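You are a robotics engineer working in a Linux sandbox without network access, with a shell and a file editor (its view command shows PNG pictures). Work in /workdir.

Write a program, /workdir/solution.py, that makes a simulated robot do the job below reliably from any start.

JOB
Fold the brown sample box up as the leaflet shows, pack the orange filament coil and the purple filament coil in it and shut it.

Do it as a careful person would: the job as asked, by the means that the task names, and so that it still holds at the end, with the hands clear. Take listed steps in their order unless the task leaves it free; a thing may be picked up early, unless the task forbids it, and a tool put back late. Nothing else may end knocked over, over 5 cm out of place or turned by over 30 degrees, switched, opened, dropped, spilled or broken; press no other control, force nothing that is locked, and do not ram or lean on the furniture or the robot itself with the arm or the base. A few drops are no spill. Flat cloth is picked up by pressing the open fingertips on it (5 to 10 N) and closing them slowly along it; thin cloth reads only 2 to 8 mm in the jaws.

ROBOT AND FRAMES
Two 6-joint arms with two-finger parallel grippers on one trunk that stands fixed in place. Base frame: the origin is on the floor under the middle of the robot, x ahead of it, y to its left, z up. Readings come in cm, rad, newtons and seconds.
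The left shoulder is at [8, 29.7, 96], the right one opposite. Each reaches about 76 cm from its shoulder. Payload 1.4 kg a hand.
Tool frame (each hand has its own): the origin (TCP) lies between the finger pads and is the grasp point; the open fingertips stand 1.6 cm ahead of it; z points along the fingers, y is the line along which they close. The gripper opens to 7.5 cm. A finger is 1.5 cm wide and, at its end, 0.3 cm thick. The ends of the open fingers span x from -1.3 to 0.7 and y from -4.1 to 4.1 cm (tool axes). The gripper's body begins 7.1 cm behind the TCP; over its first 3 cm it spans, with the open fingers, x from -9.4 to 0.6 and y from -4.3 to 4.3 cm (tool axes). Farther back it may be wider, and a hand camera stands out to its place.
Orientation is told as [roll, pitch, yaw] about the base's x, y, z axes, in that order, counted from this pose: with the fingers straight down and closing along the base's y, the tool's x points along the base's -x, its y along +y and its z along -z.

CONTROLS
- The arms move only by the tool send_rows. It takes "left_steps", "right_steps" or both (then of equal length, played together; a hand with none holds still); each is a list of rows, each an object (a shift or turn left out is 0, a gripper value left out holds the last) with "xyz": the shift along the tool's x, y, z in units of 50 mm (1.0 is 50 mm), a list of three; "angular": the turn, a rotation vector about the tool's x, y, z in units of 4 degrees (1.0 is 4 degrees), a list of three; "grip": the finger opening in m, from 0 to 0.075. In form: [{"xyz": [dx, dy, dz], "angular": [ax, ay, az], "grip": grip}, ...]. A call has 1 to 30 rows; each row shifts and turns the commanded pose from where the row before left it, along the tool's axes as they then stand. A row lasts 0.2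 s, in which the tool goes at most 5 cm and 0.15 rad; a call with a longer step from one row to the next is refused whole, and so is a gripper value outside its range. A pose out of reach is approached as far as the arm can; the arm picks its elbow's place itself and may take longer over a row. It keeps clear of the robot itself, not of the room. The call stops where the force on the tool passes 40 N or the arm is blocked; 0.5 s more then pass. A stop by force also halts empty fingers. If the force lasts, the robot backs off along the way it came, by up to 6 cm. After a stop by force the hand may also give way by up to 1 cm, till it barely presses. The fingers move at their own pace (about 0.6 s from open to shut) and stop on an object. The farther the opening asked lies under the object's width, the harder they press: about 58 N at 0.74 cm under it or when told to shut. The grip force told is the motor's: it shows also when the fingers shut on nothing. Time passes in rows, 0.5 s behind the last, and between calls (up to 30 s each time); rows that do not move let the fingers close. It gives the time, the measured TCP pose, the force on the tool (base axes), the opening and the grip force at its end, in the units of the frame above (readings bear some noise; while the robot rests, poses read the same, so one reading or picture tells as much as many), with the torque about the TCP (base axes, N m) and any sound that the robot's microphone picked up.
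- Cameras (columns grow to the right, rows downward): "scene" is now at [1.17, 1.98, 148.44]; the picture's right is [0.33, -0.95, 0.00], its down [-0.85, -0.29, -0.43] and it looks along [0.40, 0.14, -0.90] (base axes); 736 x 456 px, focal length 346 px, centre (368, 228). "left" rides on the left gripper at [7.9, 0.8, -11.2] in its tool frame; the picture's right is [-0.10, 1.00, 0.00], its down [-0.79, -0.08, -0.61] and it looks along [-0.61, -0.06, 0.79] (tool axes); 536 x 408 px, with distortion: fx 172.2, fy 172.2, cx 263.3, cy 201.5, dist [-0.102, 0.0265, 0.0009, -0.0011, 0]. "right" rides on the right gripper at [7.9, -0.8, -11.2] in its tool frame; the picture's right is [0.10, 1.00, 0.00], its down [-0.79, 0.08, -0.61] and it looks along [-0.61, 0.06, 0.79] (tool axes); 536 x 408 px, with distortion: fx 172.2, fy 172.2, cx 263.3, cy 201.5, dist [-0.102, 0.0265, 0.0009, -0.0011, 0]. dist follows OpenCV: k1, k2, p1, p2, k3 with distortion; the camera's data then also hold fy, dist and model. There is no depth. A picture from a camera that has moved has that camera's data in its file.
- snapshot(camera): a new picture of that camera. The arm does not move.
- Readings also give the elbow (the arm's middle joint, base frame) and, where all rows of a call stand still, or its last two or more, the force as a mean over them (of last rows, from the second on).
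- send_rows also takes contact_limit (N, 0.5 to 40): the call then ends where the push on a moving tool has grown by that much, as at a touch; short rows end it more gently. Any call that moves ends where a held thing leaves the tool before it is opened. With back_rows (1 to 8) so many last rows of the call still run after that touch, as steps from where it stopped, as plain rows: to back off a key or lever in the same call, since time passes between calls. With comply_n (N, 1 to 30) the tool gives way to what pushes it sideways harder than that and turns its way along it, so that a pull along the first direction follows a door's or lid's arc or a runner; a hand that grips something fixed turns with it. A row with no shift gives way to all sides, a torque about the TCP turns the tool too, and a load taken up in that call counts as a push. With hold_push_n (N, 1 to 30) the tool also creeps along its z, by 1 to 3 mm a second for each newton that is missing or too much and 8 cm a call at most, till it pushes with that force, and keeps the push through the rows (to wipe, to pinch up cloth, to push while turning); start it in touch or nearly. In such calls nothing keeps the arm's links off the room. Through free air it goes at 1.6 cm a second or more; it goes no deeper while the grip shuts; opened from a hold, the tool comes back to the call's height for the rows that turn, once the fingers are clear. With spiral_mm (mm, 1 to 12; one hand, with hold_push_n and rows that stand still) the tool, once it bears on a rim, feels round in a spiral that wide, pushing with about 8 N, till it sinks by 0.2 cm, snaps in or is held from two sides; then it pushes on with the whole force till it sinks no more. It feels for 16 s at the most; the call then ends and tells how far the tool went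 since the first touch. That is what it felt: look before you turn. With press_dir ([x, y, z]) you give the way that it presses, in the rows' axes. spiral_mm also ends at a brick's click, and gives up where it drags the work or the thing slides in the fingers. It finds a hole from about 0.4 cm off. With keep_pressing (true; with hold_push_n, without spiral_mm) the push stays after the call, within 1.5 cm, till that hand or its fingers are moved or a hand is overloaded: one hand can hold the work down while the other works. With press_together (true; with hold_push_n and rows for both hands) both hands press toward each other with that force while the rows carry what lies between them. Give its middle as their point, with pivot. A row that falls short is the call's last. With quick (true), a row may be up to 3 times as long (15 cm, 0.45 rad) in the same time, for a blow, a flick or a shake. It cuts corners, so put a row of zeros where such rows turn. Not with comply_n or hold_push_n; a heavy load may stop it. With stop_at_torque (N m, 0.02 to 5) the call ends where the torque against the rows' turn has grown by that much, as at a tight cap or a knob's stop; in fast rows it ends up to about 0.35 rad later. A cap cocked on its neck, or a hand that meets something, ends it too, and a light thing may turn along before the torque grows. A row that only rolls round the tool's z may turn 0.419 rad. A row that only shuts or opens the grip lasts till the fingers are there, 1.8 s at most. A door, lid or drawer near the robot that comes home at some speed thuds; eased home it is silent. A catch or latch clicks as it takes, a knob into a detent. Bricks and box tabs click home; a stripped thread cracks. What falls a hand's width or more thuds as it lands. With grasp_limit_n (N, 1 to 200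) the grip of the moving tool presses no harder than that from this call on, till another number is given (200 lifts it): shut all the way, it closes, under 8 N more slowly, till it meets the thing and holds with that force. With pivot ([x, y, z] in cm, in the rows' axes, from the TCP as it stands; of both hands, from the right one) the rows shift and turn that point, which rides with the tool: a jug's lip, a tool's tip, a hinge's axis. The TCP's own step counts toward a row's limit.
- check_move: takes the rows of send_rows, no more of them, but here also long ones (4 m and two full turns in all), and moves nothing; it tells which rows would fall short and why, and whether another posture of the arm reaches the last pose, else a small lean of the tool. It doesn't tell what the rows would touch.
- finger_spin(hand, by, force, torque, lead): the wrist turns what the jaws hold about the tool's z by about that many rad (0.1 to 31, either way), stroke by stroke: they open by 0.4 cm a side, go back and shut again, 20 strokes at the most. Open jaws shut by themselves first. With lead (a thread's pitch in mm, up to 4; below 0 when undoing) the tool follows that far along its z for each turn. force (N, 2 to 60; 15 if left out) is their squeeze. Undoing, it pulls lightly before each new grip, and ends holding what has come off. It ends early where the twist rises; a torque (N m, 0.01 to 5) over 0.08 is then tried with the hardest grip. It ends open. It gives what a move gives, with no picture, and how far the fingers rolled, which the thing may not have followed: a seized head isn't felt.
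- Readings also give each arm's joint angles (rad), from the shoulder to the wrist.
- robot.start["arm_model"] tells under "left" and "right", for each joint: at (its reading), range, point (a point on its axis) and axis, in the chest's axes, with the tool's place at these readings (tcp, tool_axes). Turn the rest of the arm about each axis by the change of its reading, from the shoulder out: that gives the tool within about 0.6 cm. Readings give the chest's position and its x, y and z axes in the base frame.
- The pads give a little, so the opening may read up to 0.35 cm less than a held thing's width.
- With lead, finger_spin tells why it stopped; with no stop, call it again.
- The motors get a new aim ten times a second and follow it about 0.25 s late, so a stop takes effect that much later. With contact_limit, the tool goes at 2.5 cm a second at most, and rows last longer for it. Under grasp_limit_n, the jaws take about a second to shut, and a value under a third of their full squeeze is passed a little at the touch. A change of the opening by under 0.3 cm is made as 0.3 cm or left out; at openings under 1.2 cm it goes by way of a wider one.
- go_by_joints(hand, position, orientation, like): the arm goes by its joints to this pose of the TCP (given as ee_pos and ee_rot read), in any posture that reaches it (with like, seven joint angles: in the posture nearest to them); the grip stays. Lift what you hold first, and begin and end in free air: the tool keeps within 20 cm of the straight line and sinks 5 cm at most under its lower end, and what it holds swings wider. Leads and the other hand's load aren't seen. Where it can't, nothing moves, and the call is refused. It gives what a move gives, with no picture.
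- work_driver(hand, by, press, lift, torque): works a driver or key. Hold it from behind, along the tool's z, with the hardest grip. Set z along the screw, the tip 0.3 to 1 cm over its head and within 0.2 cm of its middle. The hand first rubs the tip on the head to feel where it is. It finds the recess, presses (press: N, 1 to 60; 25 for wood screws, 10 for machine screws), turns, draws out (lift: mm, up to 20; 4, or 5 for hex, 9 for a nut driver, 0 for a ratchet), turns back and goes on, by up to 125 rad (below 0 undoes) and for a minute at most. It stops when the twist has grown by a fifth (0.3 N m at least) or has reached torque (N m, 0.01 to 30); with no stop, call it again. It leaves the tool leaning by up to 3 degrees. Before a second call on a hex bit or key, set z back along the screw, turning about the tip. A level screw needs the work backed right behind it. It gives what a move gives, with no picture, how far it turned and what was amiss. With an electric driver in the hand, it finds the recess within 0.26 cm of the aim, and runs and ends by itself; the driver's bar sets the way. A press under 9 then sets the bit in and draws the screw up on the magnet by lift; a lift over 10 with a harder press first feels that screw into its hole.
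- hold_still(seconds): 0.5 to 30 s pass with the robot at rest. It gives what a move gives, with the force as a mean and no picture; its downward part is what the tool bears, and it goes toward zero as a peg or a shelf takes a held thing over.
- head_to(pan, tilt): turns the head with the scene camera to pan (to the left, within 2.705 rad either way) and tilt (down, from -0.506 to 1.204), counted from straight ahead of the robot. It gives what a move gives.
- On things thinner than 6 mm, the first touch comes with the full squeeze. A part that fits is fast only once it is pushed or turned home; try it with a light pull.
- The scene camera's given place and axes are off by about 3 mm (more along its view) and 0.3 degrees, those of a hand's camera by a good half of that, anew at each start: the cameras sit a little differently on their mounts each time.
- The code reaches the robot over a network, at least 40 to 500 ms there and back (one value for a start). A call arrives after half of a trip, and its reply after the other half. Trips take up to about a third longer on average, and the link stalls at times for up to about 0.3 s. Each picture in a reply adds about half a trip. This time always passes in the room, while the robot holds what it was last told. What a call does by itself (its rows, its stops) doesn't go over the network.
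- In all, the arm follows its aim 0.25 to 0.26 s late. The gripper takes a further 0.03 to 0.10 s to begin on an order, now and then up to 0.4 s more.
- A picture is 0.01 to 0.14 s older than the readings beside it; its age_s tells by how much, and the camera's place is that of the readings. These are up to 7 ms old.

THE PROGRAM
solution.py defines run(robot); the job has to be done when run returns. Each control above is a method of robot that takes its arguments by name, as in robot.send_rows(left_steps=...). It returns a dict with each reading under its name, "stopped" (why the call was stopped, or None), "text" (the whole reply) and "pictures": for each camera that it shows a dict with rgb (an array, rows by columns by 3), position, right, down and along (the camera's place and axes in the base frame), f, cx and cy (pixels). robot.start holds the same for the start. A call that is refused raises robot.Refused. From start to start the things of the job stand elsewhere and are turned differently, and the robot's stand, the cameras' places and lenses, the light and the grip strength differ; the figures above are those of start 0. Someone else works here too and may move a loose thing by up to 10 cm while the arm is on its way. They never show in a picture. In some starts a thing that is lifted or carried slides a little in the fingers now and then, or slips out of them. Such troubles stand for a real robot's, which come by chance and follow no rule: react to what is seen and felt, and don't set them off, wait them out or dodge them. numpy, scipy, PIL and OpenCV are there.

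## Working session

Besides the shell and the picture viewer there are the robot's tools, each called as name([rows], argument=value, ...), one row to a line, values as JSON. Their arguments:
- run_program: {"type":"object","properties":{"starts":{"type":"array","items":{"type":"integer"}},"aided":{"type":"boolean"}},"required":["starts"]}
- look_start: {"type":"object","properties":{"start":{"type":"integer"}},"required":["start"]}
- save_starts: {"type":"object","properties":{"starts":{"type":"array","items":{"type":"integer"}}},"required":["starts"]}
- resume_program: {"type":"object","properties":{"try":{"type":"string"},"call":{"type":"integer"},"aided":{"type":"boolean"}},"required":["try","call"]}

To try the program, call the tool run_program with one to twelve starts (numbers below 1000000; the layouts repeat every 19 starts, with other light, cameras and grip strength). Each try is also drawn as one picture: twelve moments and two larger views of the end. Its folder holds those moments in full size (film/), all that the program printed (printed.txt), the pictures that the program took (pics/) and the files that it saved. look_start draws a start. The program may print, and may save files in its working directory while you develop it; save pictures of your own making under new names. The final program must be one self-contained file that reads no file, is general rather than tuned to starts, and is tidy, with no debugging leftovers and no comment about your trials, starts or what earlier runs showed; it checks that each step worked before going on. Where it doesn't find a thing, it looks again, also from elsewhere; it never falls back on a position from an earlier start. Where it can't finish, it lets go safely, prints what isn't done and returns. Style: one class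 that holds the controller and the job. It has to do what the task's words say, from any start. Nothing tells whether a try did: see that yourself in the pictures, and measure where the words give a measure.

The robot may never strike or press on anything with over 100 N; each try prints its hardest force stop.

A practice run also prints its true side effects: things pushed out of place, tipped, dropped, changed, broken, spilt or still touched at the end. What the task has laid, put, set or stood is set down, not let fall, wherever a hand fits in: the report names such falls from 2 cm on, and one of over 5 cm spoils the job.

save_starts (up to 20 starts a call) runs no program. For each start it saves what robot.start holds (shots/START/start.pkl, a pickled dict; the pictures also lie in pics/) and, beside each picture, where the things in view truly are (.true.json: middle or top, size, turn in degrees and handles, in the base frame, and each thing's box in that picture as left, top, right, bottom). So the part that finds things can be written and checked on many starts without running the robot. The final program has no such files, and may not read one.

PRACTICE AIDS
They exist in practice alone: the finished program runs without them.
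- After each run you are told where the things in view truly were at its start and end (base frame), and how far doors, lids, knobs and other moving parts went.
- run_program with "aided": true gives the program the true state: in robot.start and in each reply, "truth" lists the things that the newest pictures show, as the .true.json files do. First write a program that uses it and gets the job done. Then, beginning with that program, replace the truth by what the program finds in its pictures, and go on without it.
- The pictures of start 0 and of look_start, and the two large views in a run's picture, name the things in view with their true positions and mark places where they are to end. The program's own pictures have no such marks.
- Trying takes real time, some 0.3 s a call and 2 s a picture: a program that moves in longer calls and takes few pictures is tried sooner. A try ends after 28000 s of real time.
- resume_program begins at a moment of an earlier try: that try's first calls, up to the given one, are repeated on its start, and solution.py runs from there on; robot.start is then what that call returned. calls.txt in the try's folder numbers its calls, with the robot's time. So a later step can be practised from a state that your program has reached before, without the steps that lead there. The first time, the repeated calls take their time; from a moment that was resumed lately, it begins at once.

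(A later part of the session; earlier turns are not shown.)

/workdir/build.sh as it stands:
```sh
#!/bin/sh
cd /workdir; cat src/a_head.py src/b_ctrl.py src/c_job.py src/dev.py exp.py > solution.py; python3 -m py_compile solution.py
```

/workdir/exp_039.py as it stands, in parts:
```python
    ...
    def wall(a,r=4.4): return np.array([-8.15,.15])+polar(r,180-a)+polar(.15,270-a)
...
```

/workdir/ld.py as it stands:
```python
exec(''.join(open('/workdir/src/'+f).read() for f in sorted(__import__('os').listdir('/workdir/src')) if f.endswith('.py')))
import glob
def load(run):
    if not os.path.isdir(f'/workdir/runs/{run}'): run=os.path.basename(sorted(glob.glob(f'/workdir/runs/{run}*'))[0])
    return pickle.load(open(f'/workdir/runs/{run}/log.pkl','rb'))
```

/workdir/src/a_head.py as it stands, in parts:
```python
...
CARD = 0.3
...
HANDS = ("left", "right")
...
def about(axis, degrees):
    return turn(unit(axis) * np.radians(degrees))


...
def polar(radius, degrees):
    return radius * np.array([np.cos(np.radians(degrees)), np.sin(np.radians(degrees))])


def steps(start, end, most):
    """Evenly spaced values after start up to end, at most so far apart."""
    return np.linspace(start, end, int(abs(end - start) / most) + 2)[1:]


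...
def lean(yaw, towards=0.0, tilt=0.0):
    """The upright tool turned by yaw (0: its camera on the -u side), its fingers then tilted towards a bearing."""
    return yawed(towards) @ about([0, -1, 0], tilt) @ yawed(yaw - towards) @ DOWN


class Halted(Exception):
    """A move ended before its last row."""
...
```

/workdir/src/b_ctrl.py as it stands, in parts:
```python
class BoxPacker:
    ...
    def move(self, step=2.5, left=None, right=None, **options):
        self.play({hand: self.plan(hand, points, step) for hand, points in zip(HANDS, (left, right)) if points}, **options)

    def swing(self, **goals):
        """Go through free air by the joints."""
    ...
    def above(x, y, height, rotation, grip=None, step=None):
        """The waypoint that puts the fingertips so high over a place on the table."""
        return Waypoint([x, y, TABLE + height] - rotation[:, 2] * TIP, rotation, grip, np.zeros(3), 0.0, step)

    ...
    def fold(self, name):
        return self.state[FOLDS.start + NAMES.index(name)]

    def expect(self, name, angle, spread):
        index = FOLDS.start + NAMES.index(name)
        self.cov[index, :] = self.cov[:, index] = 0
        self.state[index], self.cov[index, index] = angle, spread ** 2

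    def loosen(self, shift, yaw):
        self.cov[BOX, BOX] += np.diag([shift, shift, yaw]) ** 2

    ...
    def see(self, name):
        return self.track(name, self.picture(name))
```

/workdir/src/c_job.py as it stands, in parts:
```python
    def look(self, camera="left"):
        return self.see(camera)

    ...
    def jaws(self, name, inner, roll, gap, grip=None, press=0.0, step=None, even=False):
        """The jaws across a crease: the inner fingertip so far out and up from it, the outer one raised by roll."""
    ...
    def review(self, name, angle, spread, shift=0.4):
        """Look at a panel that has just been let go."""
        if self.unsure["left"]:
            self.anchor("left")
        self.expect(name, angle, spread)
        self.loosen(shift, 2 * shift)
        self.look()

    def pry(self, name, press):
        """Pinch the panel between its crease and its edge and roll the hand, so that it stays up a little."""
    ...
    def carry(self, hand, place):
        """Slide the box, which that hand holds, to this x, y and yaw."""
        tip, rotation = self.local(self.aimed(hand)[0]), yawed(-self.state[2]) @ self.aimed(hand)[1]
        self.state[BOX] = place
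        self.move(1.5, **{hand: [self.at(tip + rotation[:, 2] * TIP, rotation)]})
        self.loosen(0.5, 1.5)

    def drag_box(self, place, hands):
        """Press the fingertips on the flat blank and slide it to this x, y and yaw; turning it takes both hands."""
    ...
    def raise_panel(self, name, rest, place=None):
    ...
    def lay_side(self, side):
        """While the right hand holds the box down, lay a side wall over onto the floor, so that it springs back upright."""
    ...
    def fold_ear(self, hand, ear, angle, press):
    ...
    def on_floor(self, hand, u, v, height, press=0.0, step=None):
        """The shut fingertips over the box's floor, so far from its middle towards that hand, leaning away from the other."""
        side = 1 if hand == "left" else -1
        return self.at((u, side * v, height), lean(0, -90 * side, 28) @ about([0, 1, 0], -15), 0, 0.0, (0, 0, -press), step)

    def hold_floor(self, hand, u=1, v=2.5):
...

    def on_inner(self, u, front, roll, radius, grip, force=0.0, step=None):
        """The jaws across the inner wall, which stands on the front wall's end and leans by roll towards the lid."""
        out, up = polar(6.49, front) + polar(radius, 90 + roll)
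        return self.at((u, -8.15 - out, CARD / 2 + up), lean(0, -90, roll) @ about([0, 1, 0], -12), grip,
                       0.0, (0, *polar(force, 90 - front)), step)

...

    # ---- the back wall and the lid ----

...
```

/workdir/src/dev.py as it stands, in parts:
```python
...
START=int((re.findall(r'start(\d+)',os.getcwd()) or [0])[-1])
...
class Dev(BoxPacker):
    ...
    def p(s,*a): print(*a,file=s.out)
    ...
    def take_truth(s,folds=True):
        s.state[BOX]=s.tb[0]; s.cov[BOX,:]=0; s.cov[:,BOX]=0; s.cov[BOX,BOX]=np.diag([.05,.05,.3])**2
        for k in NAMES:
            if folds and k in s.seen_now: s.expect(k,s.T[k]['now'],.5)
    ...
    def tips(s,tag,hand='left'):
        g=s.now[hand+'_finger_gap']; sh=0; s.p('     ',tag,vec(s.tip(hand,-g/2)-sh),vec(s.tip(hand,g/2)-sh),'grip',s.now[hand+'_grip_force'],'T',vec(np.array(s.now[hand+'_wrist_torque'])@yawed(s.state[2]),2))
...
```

View /workdir/v/all.png

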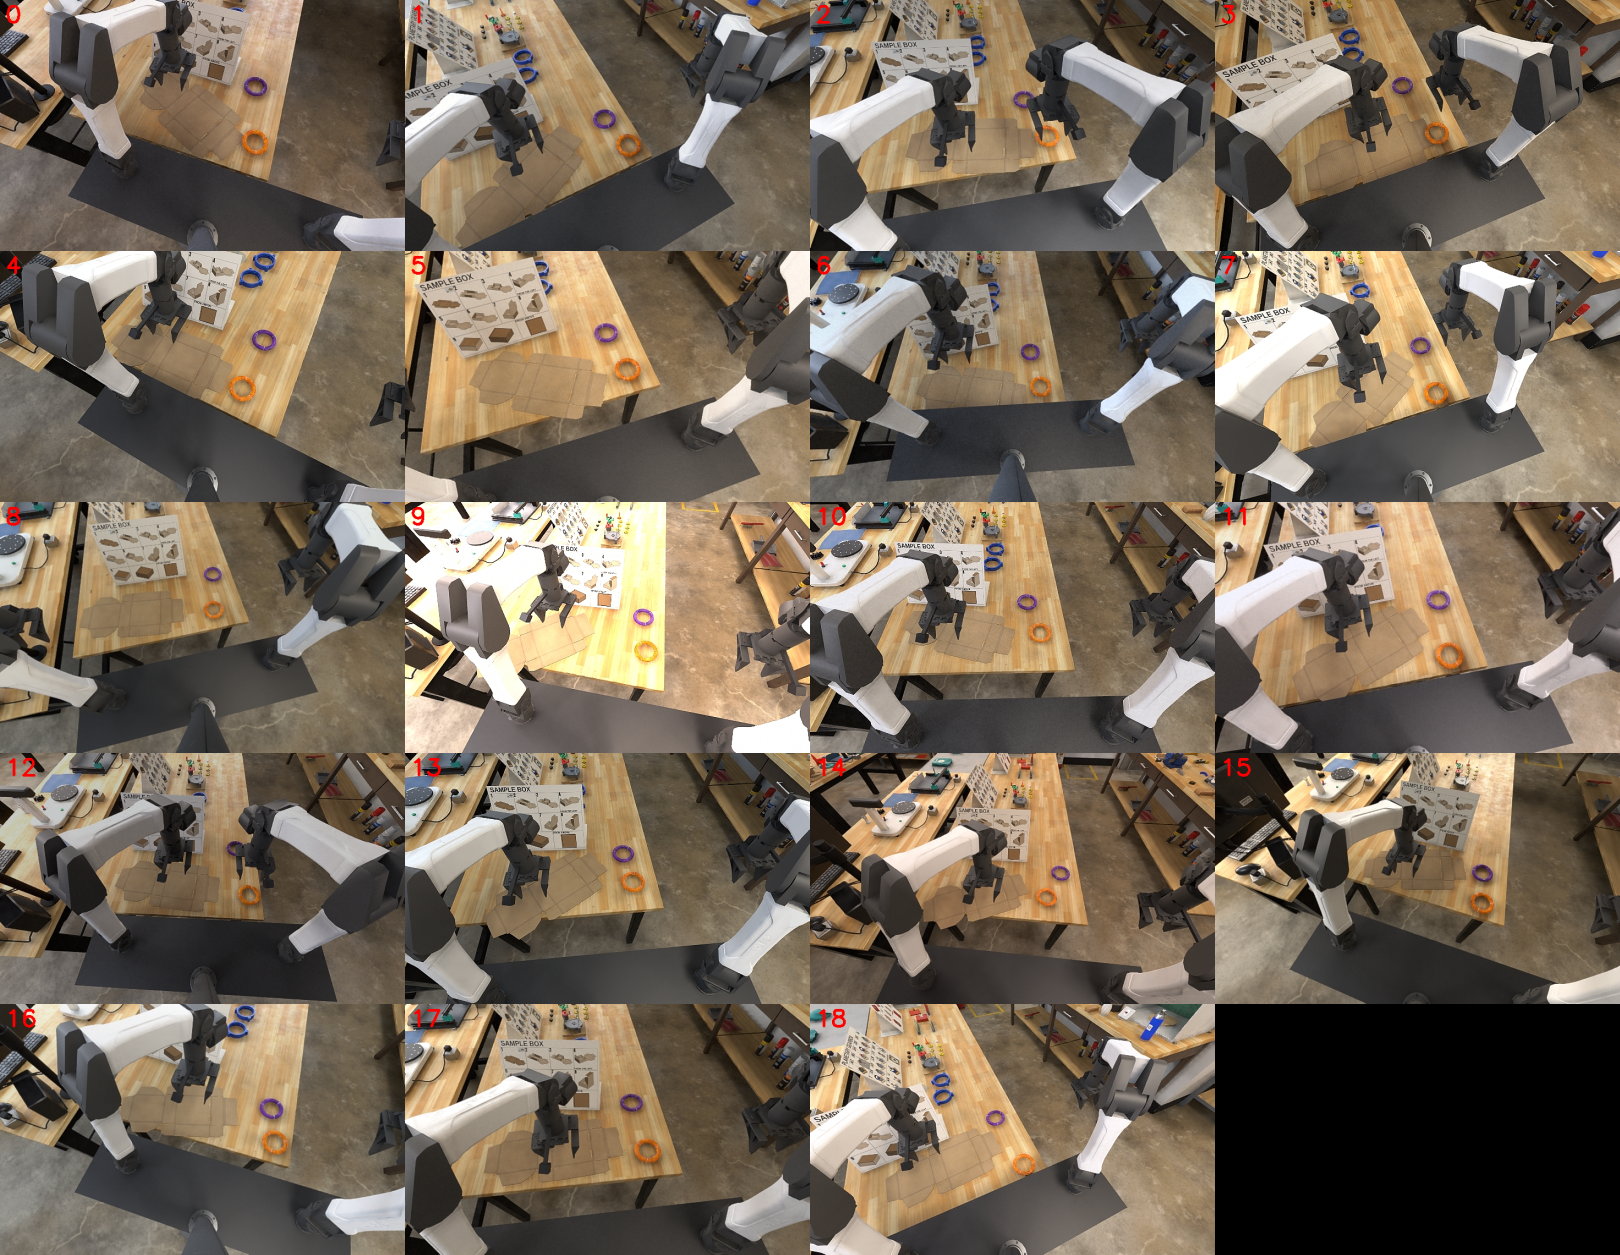

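```bash
cd /workdir; ls runs | tail -6; grep -A45 READY runs/054_start16/trace.txt | cut -c1-170 | grep -v TEXT; grep -A45 READY runs/054_start12/trace.txt | cut -c1-170| grep -v TEXT
```

```text
053_start31
053_start35
054_start12
054_start16
054_start31
054_start35
READY 22
#23 t=54 L(-2.0,-13.6,0.2) d(0.4,-1.0,-0.2) F(-2,2,17) g2.0 top=7 inner=66 | box(38.6,21.5,14.5)
      touch (-1.6,-15.6,0) (-1.6,-13.6,0.1) grip 0.7 T (0.16,0.09,-0.10)
#24 t=57 L(-2.0,-13.2,0.6) d(0.3,-0.2,-0.3) F(1,-6,15) g1.0 top=11 inner=101 | box(38.6,21.5,14.5)
      lifted (-1.7,-13.9,0.5) (-1.7,-13.0,0.1) grip 0.0 T (0.14,0.12,0.19)
#25 t=59 L(-2.0,-14.0,0.2) d(0.4,-0.3,-0.3) F(-2,2,18) g2.6 top=4 inner=61 | box(38.5,22.1,14.5)
      landed (-1.6,-15.6,-0.2) (-1.5,-13.0,0) grip 0.1 T (0.16,0.09,-0.15)
#26 t=60 L(-2.0,-13.9,0.3) d(0.6,0.3,-0.2) F(3,-3,17) g0.4 top=14 inner=75 | box(38.5,22.1,14.4)
      shut (-1.4,-13.8,0) (-1.4,-13.4,0.1) grip 58.8 T (0.33,0.14,0.10)
#27 t=65 L(-2.0,-13.9,0.4) d(0.2,0.9,-0.2) F(0,5,22) g0.3 top=72 inner=80 | box(38.5,22.1,14.4)
      over (-1.8,-13.1,0.3) (-1.8,-12.9,0.1) grip 59.3 T (0.08,-0.13,-0.08)
#28 t=67 L(-2.0,-14.0,0.3) d(0.3,-0.1,0.1) F(-1,2,9) g0.2 top=38 inner=70 | box(38.7,21.5,14.5)
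#29 t=69 L(-2.0,-14.0,0.2) d(0.5,-0.7,-0.2) F(-1,2,19) g2.6 top=36 inner=50 | box(38.6,21.6,14.6)
      landed (-1.5,-16.1,-0.1) (-1.5,-13.5,0.1) grip 0.1 T (0.15,0.12,-0.14)
#30 t=70 L(-2.0,-13.9,0.3) d(0.6,0.3,-0.2) F(2,-3,17) g0.3 top=68 inner=21 | box(38.6,21.6,14.5)
      shut (-1.4,-13.8,0.1) (-1.4,-13.5,0.1) grip 59.2 T (0.24,-0.03,0.14)
#31 t=75 L(-2.0,-13.9,0.4) d(0.2,0.7,-0.4) F(1,2,21) g0.3 top=108 inner=44 | box(38.6,21.6,14.5)
      over (-1.8,-13.3,0.2) (-1.8,-13.1,-0.1) grip 58.4 T (0.30,0.06,-0.23)
#32 t=77 L(-2.0,-14.0,0.3) d(0.3,0.4,0) F(-2,3,10) g0.3 top=77 inner=31 | box(38.7,21.6,14.3)
#33 t=80 L(-2.0,-14.4,8.0) d(-0.4,0.3,0) F(-2,2,-2) g4.1 top=57 inner=38 | box(38.7,21.8,14.5)
#34 see left share 0.72 (0.4s) est top=60 inner=35 (38.6,21.5,14.5) TRUE top=57 inner=38 | box(38.7,21.8,14.5)
READY 22
#23 t=53 L(-2.0,-13.6,0.2) d(0.4,-0.1,-0.1) F(-3,3,19) g2.2 top=8 inner=76 | box(37.0,15.4,-4.0)
      touch (-1.6,-14.8,0) (-1.6,-12.6,0.2) grip 10.1 T (0.16,-0.01,-0.08)
#24 t=56 L(-2.0,-13.3,0.6) d(0.4,0.3,-0.1) F(0,-5,17) g1.3 top=88 inner=37 | box(37.0,15.4,-4.0)
      lifted (-1.7,-13.7,0.7) (-1.6,-12.4,0.2) grip 9.0 T (0.31,0.04,0.17)
#25 t=58 L(-2.0,-14.0,0.2) d(0.4,-0.2,-0.1) F(-4,3,19) g2.6 top=42 inner=41 | box(37.0,15.4,-4.2)
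      landed (-1.6,-15.6,0) (-1.6,-13.0,0.2) grip 0.5 T (-0.01,0,-0.16)
#26 t=59 L(-2.0,-13.9,0.3) d(0.5,0,0) F(1,-3,18) g0.3 top=74 inner=19 | box(37.2,15.5,-4.5)
      shut (-1.5,-14.1,0.2) (-1.5,-13.8,0.3) grip 51.3 T (0.24,-0.23,0.15)
#27 t=63 L(-2.0,-13.9,0.4) d(0.4,0.4,-0.2) F(-1,1,21) g0.3 top=109 inner=42 | box(37.1,15.5,-4.5)
      over (-1.6,-13.6,0.3) (-1.6,-13.4,0.1) grip 50.8 T (0.37,-0.03,-0.21)
#28 t=66 L(-2.0,-14.0,0.3) d(0.2,0,0.2) F(-4,2,11) g0.3 top=77 inner=32 | box(37.1,15.5,-4.2)
#29 t=67 L(-2.0,-14.0,0.2) d(0.5,-0.7,-0.1) F(-4,2,20) g2.6 top=58 inner=33 | box(37.1,15.6,-4.2)
      landed (-1.5,-16.0,0) (-1.5,-13.4,0.2) grip 0.0 T (0.20,-0.03,-0.08)
#30 t=68 L(-2.0,-13.9,0.3) d(0.6,0.2,-0.1) F(2,-3,18) g0.7 top=69 inner=27 | box(37.1,15.6,-4.2)
      shut (-1.4,-14.1,0.2) (-1.4,-13.4,0.3) grip 7.3 T (0.28,0.10,0.05)
#31 t=73 L(-2.0,-13.9,0.4) d(0.3,0.5,-0.2) F(0,3,23) g0.3 top=117 inner=33 | box(37.2,15.7,-4.2)
      over (-1.7,-13.5,0.3) (-1.7,-13.3,0.1) grip 50.8 T (0.36,-0.06,-0.22)
#32 t=75 L(-2.0,-14.0,0.3) d(0.4,0,0.2) F(-2,2,10) g0.3 top=79 inner=29 | box(37.2,15.5,-4.2)
#33 t=77 L(-2.0,-14.4,8.0) d(-0.3,0.2,-0.1) F(1,0,-3) g4.1 top=64 inner=32 | box(37.3,15.8,-3.8)
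#34 see left share 0.78 (0.3s) est top=60 inner=35 (37.2,15.7,-4.2) TRUE top=64 inner=32 | box(37.3,15.8,-3.8)
```

```bash
cd /workdir; grep -oh "\(inner\|top\|front\|back\|lid\|flap\|E[nf][FB]\)=-[0-9]*" runs/*/trace.txt | sort | awk -F= '{if(!($1 in m)||$2<m[$1])m[$1]=$2}END{for(k in m)print k,m[k]}'; python3 - <<'E'
from ld import load
l=load('054_start12')
for t in l[0]['reply']['truth']:
    if t['name'].endswith(('inner wall','wall top','lid','flap')) : print(t)
E
cat tr.py; sed -n '/LIFTED/,$p' runs/052_*/trace.txt | grep -v TEXT | cut -c1-200 | head -40
```

```text
EnB -78
front -4
EnF -78
back -4
EfB -39
top -15
EfF -39
{'name': 'brown sample box wall top', 'centre': [35.2, -0.1, 74.2], 'moves': 'turns', 'axis': [-1.0, 0.08, 0.0], 'pivot': [35.2, 0.2, 74.2], 'now': -0.0, 'shut_open': [90.0, 0.0]}
{'name': 'brown sample box inner wall', 'centre': [35.0, -3.3, 74.2], 'handles': [[34.8, -5.4, 74.2]], 'moves': 'turns', 'axis': [-1.0, 0.08, 0.0], 'pivot': [35.2, -0.5, 74.2], 'now': -0.0, 'shut_open': [90.0, 0.0]}
{'name': 'brown sample box lid', 'centre': [38.2, 35.7, 74.2], 'moves': 'turns', 'axis': [1.0, -0.08, 0.0], 'pivot': [37.6, 28.0, 74.1], 'now': 0.0, 'shut_open': [90.0, 0.0]}
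import sys,re,glob
# tr.py run from_call to_call [-s: keep see lines in full] ; prints only truth values that changed
run=sys.argv[1]; a=int(sys.argv[2]) if len(sys.argv)>2 else 0; b=int(sys.argv[3]) if len(sys.argv)>3 else 9999
flags=sys.argv[4] if len(sys.argv)>4 else ''
d=[p for p in sorted(glob.glob(f'/workdir/runs/{run}*')) if p.endswith(run)] or sorted(glob.glob(f'/workdir/runs/{run}*'))
last={}; box=None; n=0
for l in open(d[0]+'/trace.txt'):
    l=l.rstrip(); m=re.match(r'#(\d+)',l)
    if m: n=int(m[1])
    def vals(t): return {k:int(v) for k,v,q in re.findall(r'([A-Za-z]+)=(-?\d+)(\??)',t) if k!='t'}
    if '| box' in l:
        head,bx=l.split('| box'); 
        if 'TRUE' in head: head,tt=head.split('TRUE')
        else:
            mm=re.search(r' (?!t=)[A-Za-z]+=-?\d',head); tt=head[mm.start():] if mm else ''; head=head[:mm.start()] if mm else head
        tv=vals(tt); ch=' '.join(f'{k}={tv.get(k,0)}' for k in {**last,**tv} if abs(tv.get(k,0)-last.get(k,0))>2)
        for k in {**last,**tv}:
            if abs(tv.get(k,0)-last.get(k,0))>2: last[k]=tv.get(k,0)
        p=[float(x) for x in re.findall(r'-?[\d.]+',bx)[:3]]; bt=''
        if box is None or max(abs(p[0]-box[0]),abs(p[1]-box[1]),abs(p[2]-box[2])/4)>.35 or 'tilt' in bx: box=p; bt=' box'+bx
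        if ' see ' in head:
            ev=vals(head); e=[float(x) for x in re.findall(r'-?[\d.]+',head[head.rindex('('):])]
            sh=re.search(r'see (\w+) share ([\d.]+)',head)
            bad=' '.join(f'{k}:{ev.get(k,0)}/{tv.get(k,0)}' for k in {**ev,**tv} if abs(ev.get(k,0)-tv.get(k,0))>4)
            l=f'#{n} see {sh[1][0]} {sh[2]} err({e[0]-p[0]:.1f},{e[1]-p[1]:.1f},{e[2]-p[2]:.1f}) {bad} {ch}{bt}'
            if 's' in flags and not bad: continue
        else: l=re.sub(r' t=\d+','',head).rstrip()+' '+ch+bt
    elif l.startswith('      ') and 't' in flags: continue
    if a<=n<=b: print(l.strip()[:200])
```

```bash
cd /workdir; cp src/c_job.py c_job_054.py; cp exp.py exp_054.py; python3 - <<'E'
s=open('src/c_job.py').read()
a=s.index('    def on_inner(self'); b=s.index('    # ---- the back wall and the lid ----')
new='''    def behind_top(self, behind, roll, gap, press=18, grip=None, height=CARD, step=99):
        """The inner fingertip on the flat front wall, so far behind the wall top's crease."""
        return self.jaws("inner", (-0.6 - behind, height), roll, gap, grip, press, step, True)

    def crease_top(self, place):
        """Clamp the inner wall at its root and lay it over again and again, which bends the narrow wall top behind it."""
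        at, up = self.behind_top, polar(5.7, self.fold("inner"))[1]
        self.move(left=[at(0.3, 0, 7.5, 0, height=up + 1.5, step=2.5), at(0.3, 0, 7.5, 0, step=1), at(0.3, 0, 7.5, step=1)]
                  + [at(0.3, 2, gap) for gap in steps(7.5, 1.5, 0.45)], sliding=True)
        for again in range(3):
            if again:
                self.move(left=[at(1.2, 8, 1.4, 10), at(1.2, 0, 2.6, 10), at(1.2, -5, 2.6), at(1.2, -5, 2.6),
                                at(0.8, -4, 1.6, grip=1.3)], sliding=True)
            self.move(left=[at(0.5, -3, 1.1, grip=0.6), at(0.3, -2, 0.6, grip=0)] + [at(0.15, -2, CARD, grip=0)] * 2, sliding=True)
            self.tips("shut")
            if self.now["left_finger_gap"] < 0.12:
                raise Halted("the jaws missed the inner wall")
            self.move(left=[at(0.15, roll, CARD, 14, 0) for roll in np.r_[steps(0, 58, 4), 58, 58]], sliding=True)
            self.move(left=[at(0.15, roll, CARD, 8, 0) for roll in steps(58, 15, 7)], sliding=True)
        self.move(left=[at(0.15, 12, CARD, 0, 0)], sliding=True)
        self.carry("left", place)
        self.move(left=[at(1.2, 0, 3.5, 0, height=1.5, step=1), at(1.5, 0, 4, 0, height=8, step=2.5)], sliding=True)
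        self.expect("top", 60, 3)
        self.review("inner", 36, 8, 0.7)

    def open_inner(self):
        """Spread the jaws behind the inner wall and push it down, so that it leans outward again."""
        path = [self.behind_top(4, 20, CARD, 0, height=8, step=2.5), self.behind_top(3, 38, CARD, 0, height=2, step=2.5),
                self.behind_top(3, 38, 2.5, 0, step=0.8), self.behind_top(3, 38, 3.5, 14, step=1)]
        path += [self.behind_top(3, np.interp(gap, [4.3, 5.6, 6.8, 7.4], [38, 27, 14, 7]), gap, 14) for gap in steps(3.5, 7.4, 0.25)]
        self.move(left=path + path[-1:] * 3, sliding=True)
        self.move(left=[self.behind_top(3, 25, 6, 5, step=1), self.behind_top(3, 15, 4, 0, height=8, step=2.5)], sliding=True)
        self.review("inner", -12, 8, 0.5)

    def on_inner(self, radius, grip, step=None):
        """The right jaws across the far end of the inner wall, so far up it."""
        slope = self.fold("top") + self.fold("inner") - 4
        out, up = polar(5.81, self.fold("front")) + polar(0.68, self.fold("top")) + polar(radius, slope)
        return self.at((5, -8.15 - out, CARD / 2 + up), lean(0, -90, slope - 90) @ about([0, 1, 0], -12), grip, step=step)

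    def take_inner(self):
        clear = self.on_inner(8, 4.5)
        self.swing(right=clear._replace(position=clear.position + [0, 0, 6]))
        self.look("right")
        self.move(right=[self.on_inner(7.5, 4.5), self.on_inner(3.6, 4.5, 1.2), self.on_inner(3.6, 0.3), self.on_inner(3.6, 0)])

    def leave_inner(self):
        clear = self.on_inner(8, 4.5)
        self.move(right=[self.on_inner(3.6, 4.5), clear, clear._replace(position=clear.position + [0, 0, 6])])

    def straddle(self, outer, inner, grip=None, push=(0, 0), step=None):
        """One fingertip outside the front wall at (v, w), the other at a place on the inner wall."""
        span = np.subtract(inner, outer)
        gap = np.hypot(*span)
        rotation = lean(0, 90, np.degrees(np.arctan2(span[1], span[0]))) @ about([0, 1, 0], -10)
        return self.at((0, *outer), rotation, gap if grip is None else grip, -gap / 2, (0, *push), step)._replace(aside=0.0)

    @staticmethod
    def inner_face(front, top, total):
        """Where the fingertip bears on the inner wall, in (v, w); total is the top's and the inner wall's fold."""
        return ([-8.15, CARD / 2] + polar(5.81, 180 - front) + polar(0.68, 180 - front - top)
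                + polar(4, 180 - front - total) + polar(CARD / 2, 270 - front - total))

    def raise_front(self):
        """Push the front wall upright by the inner wall and begin to fold that over."""
        def pushing(front, off=0.0, force=0.0, step=None):
            total = self.fold("top") + self.fold("inner") + 5 * force
            point, roll = self.inner_face(front, self.fold("top"), total) - [off, 0], np.interp(front, [0, 60], [52, 62])
            return self.straddle(point - polar(np.clip(point[1] - 2.6, CARD, 6.2), roll), point, None, (force, 0), step)

        clear = pushing(self.fold("front"), 4)
        self.swing(right=clear._replace(position=clear.position + [0, 0, 7]))
        self.look("right")
        self.hold_floor("left")
        start = self.fold("front")
        self.move(right=[pushing(start, 3.5), pushing(start, step=1)] + [pushing(a, 0, 1.5, 99) for a in steps(start, 88, 3.5)])
        self.tips("raised", "right")
        self.move(right=[self.straddle((-8.5, 3.4), self.inner_face(90, 62, 70), None, (0, -1), 0.4),
                         self.straddle((-8.45, 2.6), self.inner_face(90, 66, 88), None, (0, -3), 0.4)], sliding=True)
        self.expect("front", 88, 2)
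        self.expect("inner", 22, 8)

    def on_back_ears(self, v, height, gap, press=0.0, step=None):
        return self.at((0, v, height), lean(-90, -90, 18), gap, 0.0, (0, -0.25 * press, -press), step)

    def pull_sides(self):
        """Press the fingertips on the back ears and draw them together, which stands the side walls upright."""
        self.move(left=[self.on_floor("left", 1, 2.5, CARD), self.on_floor("left", 1, 4, 10), self.on_back_ears(7.7, 10, 7.5)])
        self.look("left")
        self.move(left=[self.on_back_ears(7.7, 7.3, 7.5), self.on_back_ears(7.7, 6.2, 7.5, 0, 0.5),
                        self.on_back_ears(7.7, 6.2, 7.5, 9, 0.5)])
        self.move(left=[self.on_back_ears(7.5, 6.2 - 0.8 * part, 7.5 - 2.4 * part, 10, 99) for part in steps(0, 1, 0.15)], sliding=True)

    def lock_inner(self):
        """Fold the inner wall down and pinch it against the front wall till its tabs click."""
        for total, top, outer, down in ((112, 70, (-8.4, 2.4), 4), (125, 73, (-8.3, 2.4), 5), (140, 77, (-8.3, 2.4), 5),
                                        (158, 82, (-8.3, 2.4), 5), (178, 86, (-8.3, 2.4), 5)):
            self.move(right=[self.straddle(outer, self.inner_face(90, top, total), None, (0, -down), 0.4)], sliding=True)
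        for squeeze in (12, 25, 60):
            if not self.clicked():
                self.move(right=[self.straddle((-8.3, 2.4), (-7.3, 2.4), 0, (0, -5), 0.3)] * 4, sliding=True, grasp_limit_n=squeeze)
        self.move(right=[self.straddle((-9.3, 2.6), (-6.3, 2.6))], grasp_limit_n=200, sliding=True)
        self.move(right=[self.straddle((-9.3, 9), (-6.3, 9))], left=[self.on_back_ears(7.7, 6.5, 6), self.on_back_ears(7.7, 10, 6)], sliding=True)

    def clicked(self):
        return any('click' in str(e['reply'].get('heard', '')) for e in self.log)

'''
open('src/c_job.py','w').write(s[:a]+new+s[b:])
E
cat > exp.py <<'E'
EDGE={0:21,2:30,5:30,8:30,10:30,17:30,9:25,13:35,14:35,15:35}
def calib(d):
    for k in range(2):
        d.swing(left=d.at((-3,12+3*k,10-4*k),lean(-10-40*k,-30,15+20*k),0)); d.see('left')
def prelude(d):
    X=max(38,EDGE.get(START%19,0)+8.5)
    d.take_truth(); d.swing(right=d.above(28,-35,20,lean(0),0)); calib(d)
    d.swing(left=d.at((0,16,14),lean(0),0))
    for k in range(2):
        d.swing(right=d.at((-3,-22-3*k,14-3*k),lean(30+30*k,60,30+10*k),7.5)); d.see('right')
    for k in range(3):
        if abs(d.state[2])<4 and np.hypot(d.state[0]-X,d.state[1]-19)<2: break
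        d.drag_box(np.array([X,19,0]),HANDS); d.take_truth()
    d.swing(right=d.above(32,-25,14,lean(0),0))
    d.raise_panel('inner',26)
    if d.fold('inner')<27: d.pry('inner',17)
    d.p('PRIED',d.n)
    d.crease_top((X,16,0)); d.open_inner()
    d.p('CREASED',d.n)
    for side in (-1,1):
        d.raise_panel(('side',side),62)
        for k in range(2):
            if d.fold(('side',side))<77: d.lay_side(side)
    d.p('SIDES',d.n)
    d.swing(left=d.at((3,12,11),lean(0),0))
    d.take_inner(); d.carry('right',(X,16,0))
    for ear,a in ((('ear',1,1),160),(('ear',-1,1),160),(('ear',-1,-1),152)): d.fold_ear('left',ear,a,3)
    d.swing(left=d.at((0,12,12),lean(0),0))
    d.carry('right',(X,9,0)); d.leave_inner()
    d.hold_floor('left',0,11)
    d.fold_ear('right',('ear',1,-1),150,0)
    d.p('EARS',d.n)
    d.swing(right=d.at((0,-20,13),lean(0,90,30),0))
    d.move(left=[d.on_floor('left',0,11,CARD),d.on_floor('left',0,12,10)])
    d.raise_front(); d.p('RAISED',d.n)
    d.pull_sides(); d.lock_inner()
    d.p('LOCK',d.n,d.clicked()); print('clicked',d.clicked())
    d.expect('top',90,1); d.expect('inner',90,1); d.loosen(.7,2); d.look('left')
def experiment(d):
    d.use_truth=True
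    prelude(d)
E
./build.sh
```

```text
(no output)
```

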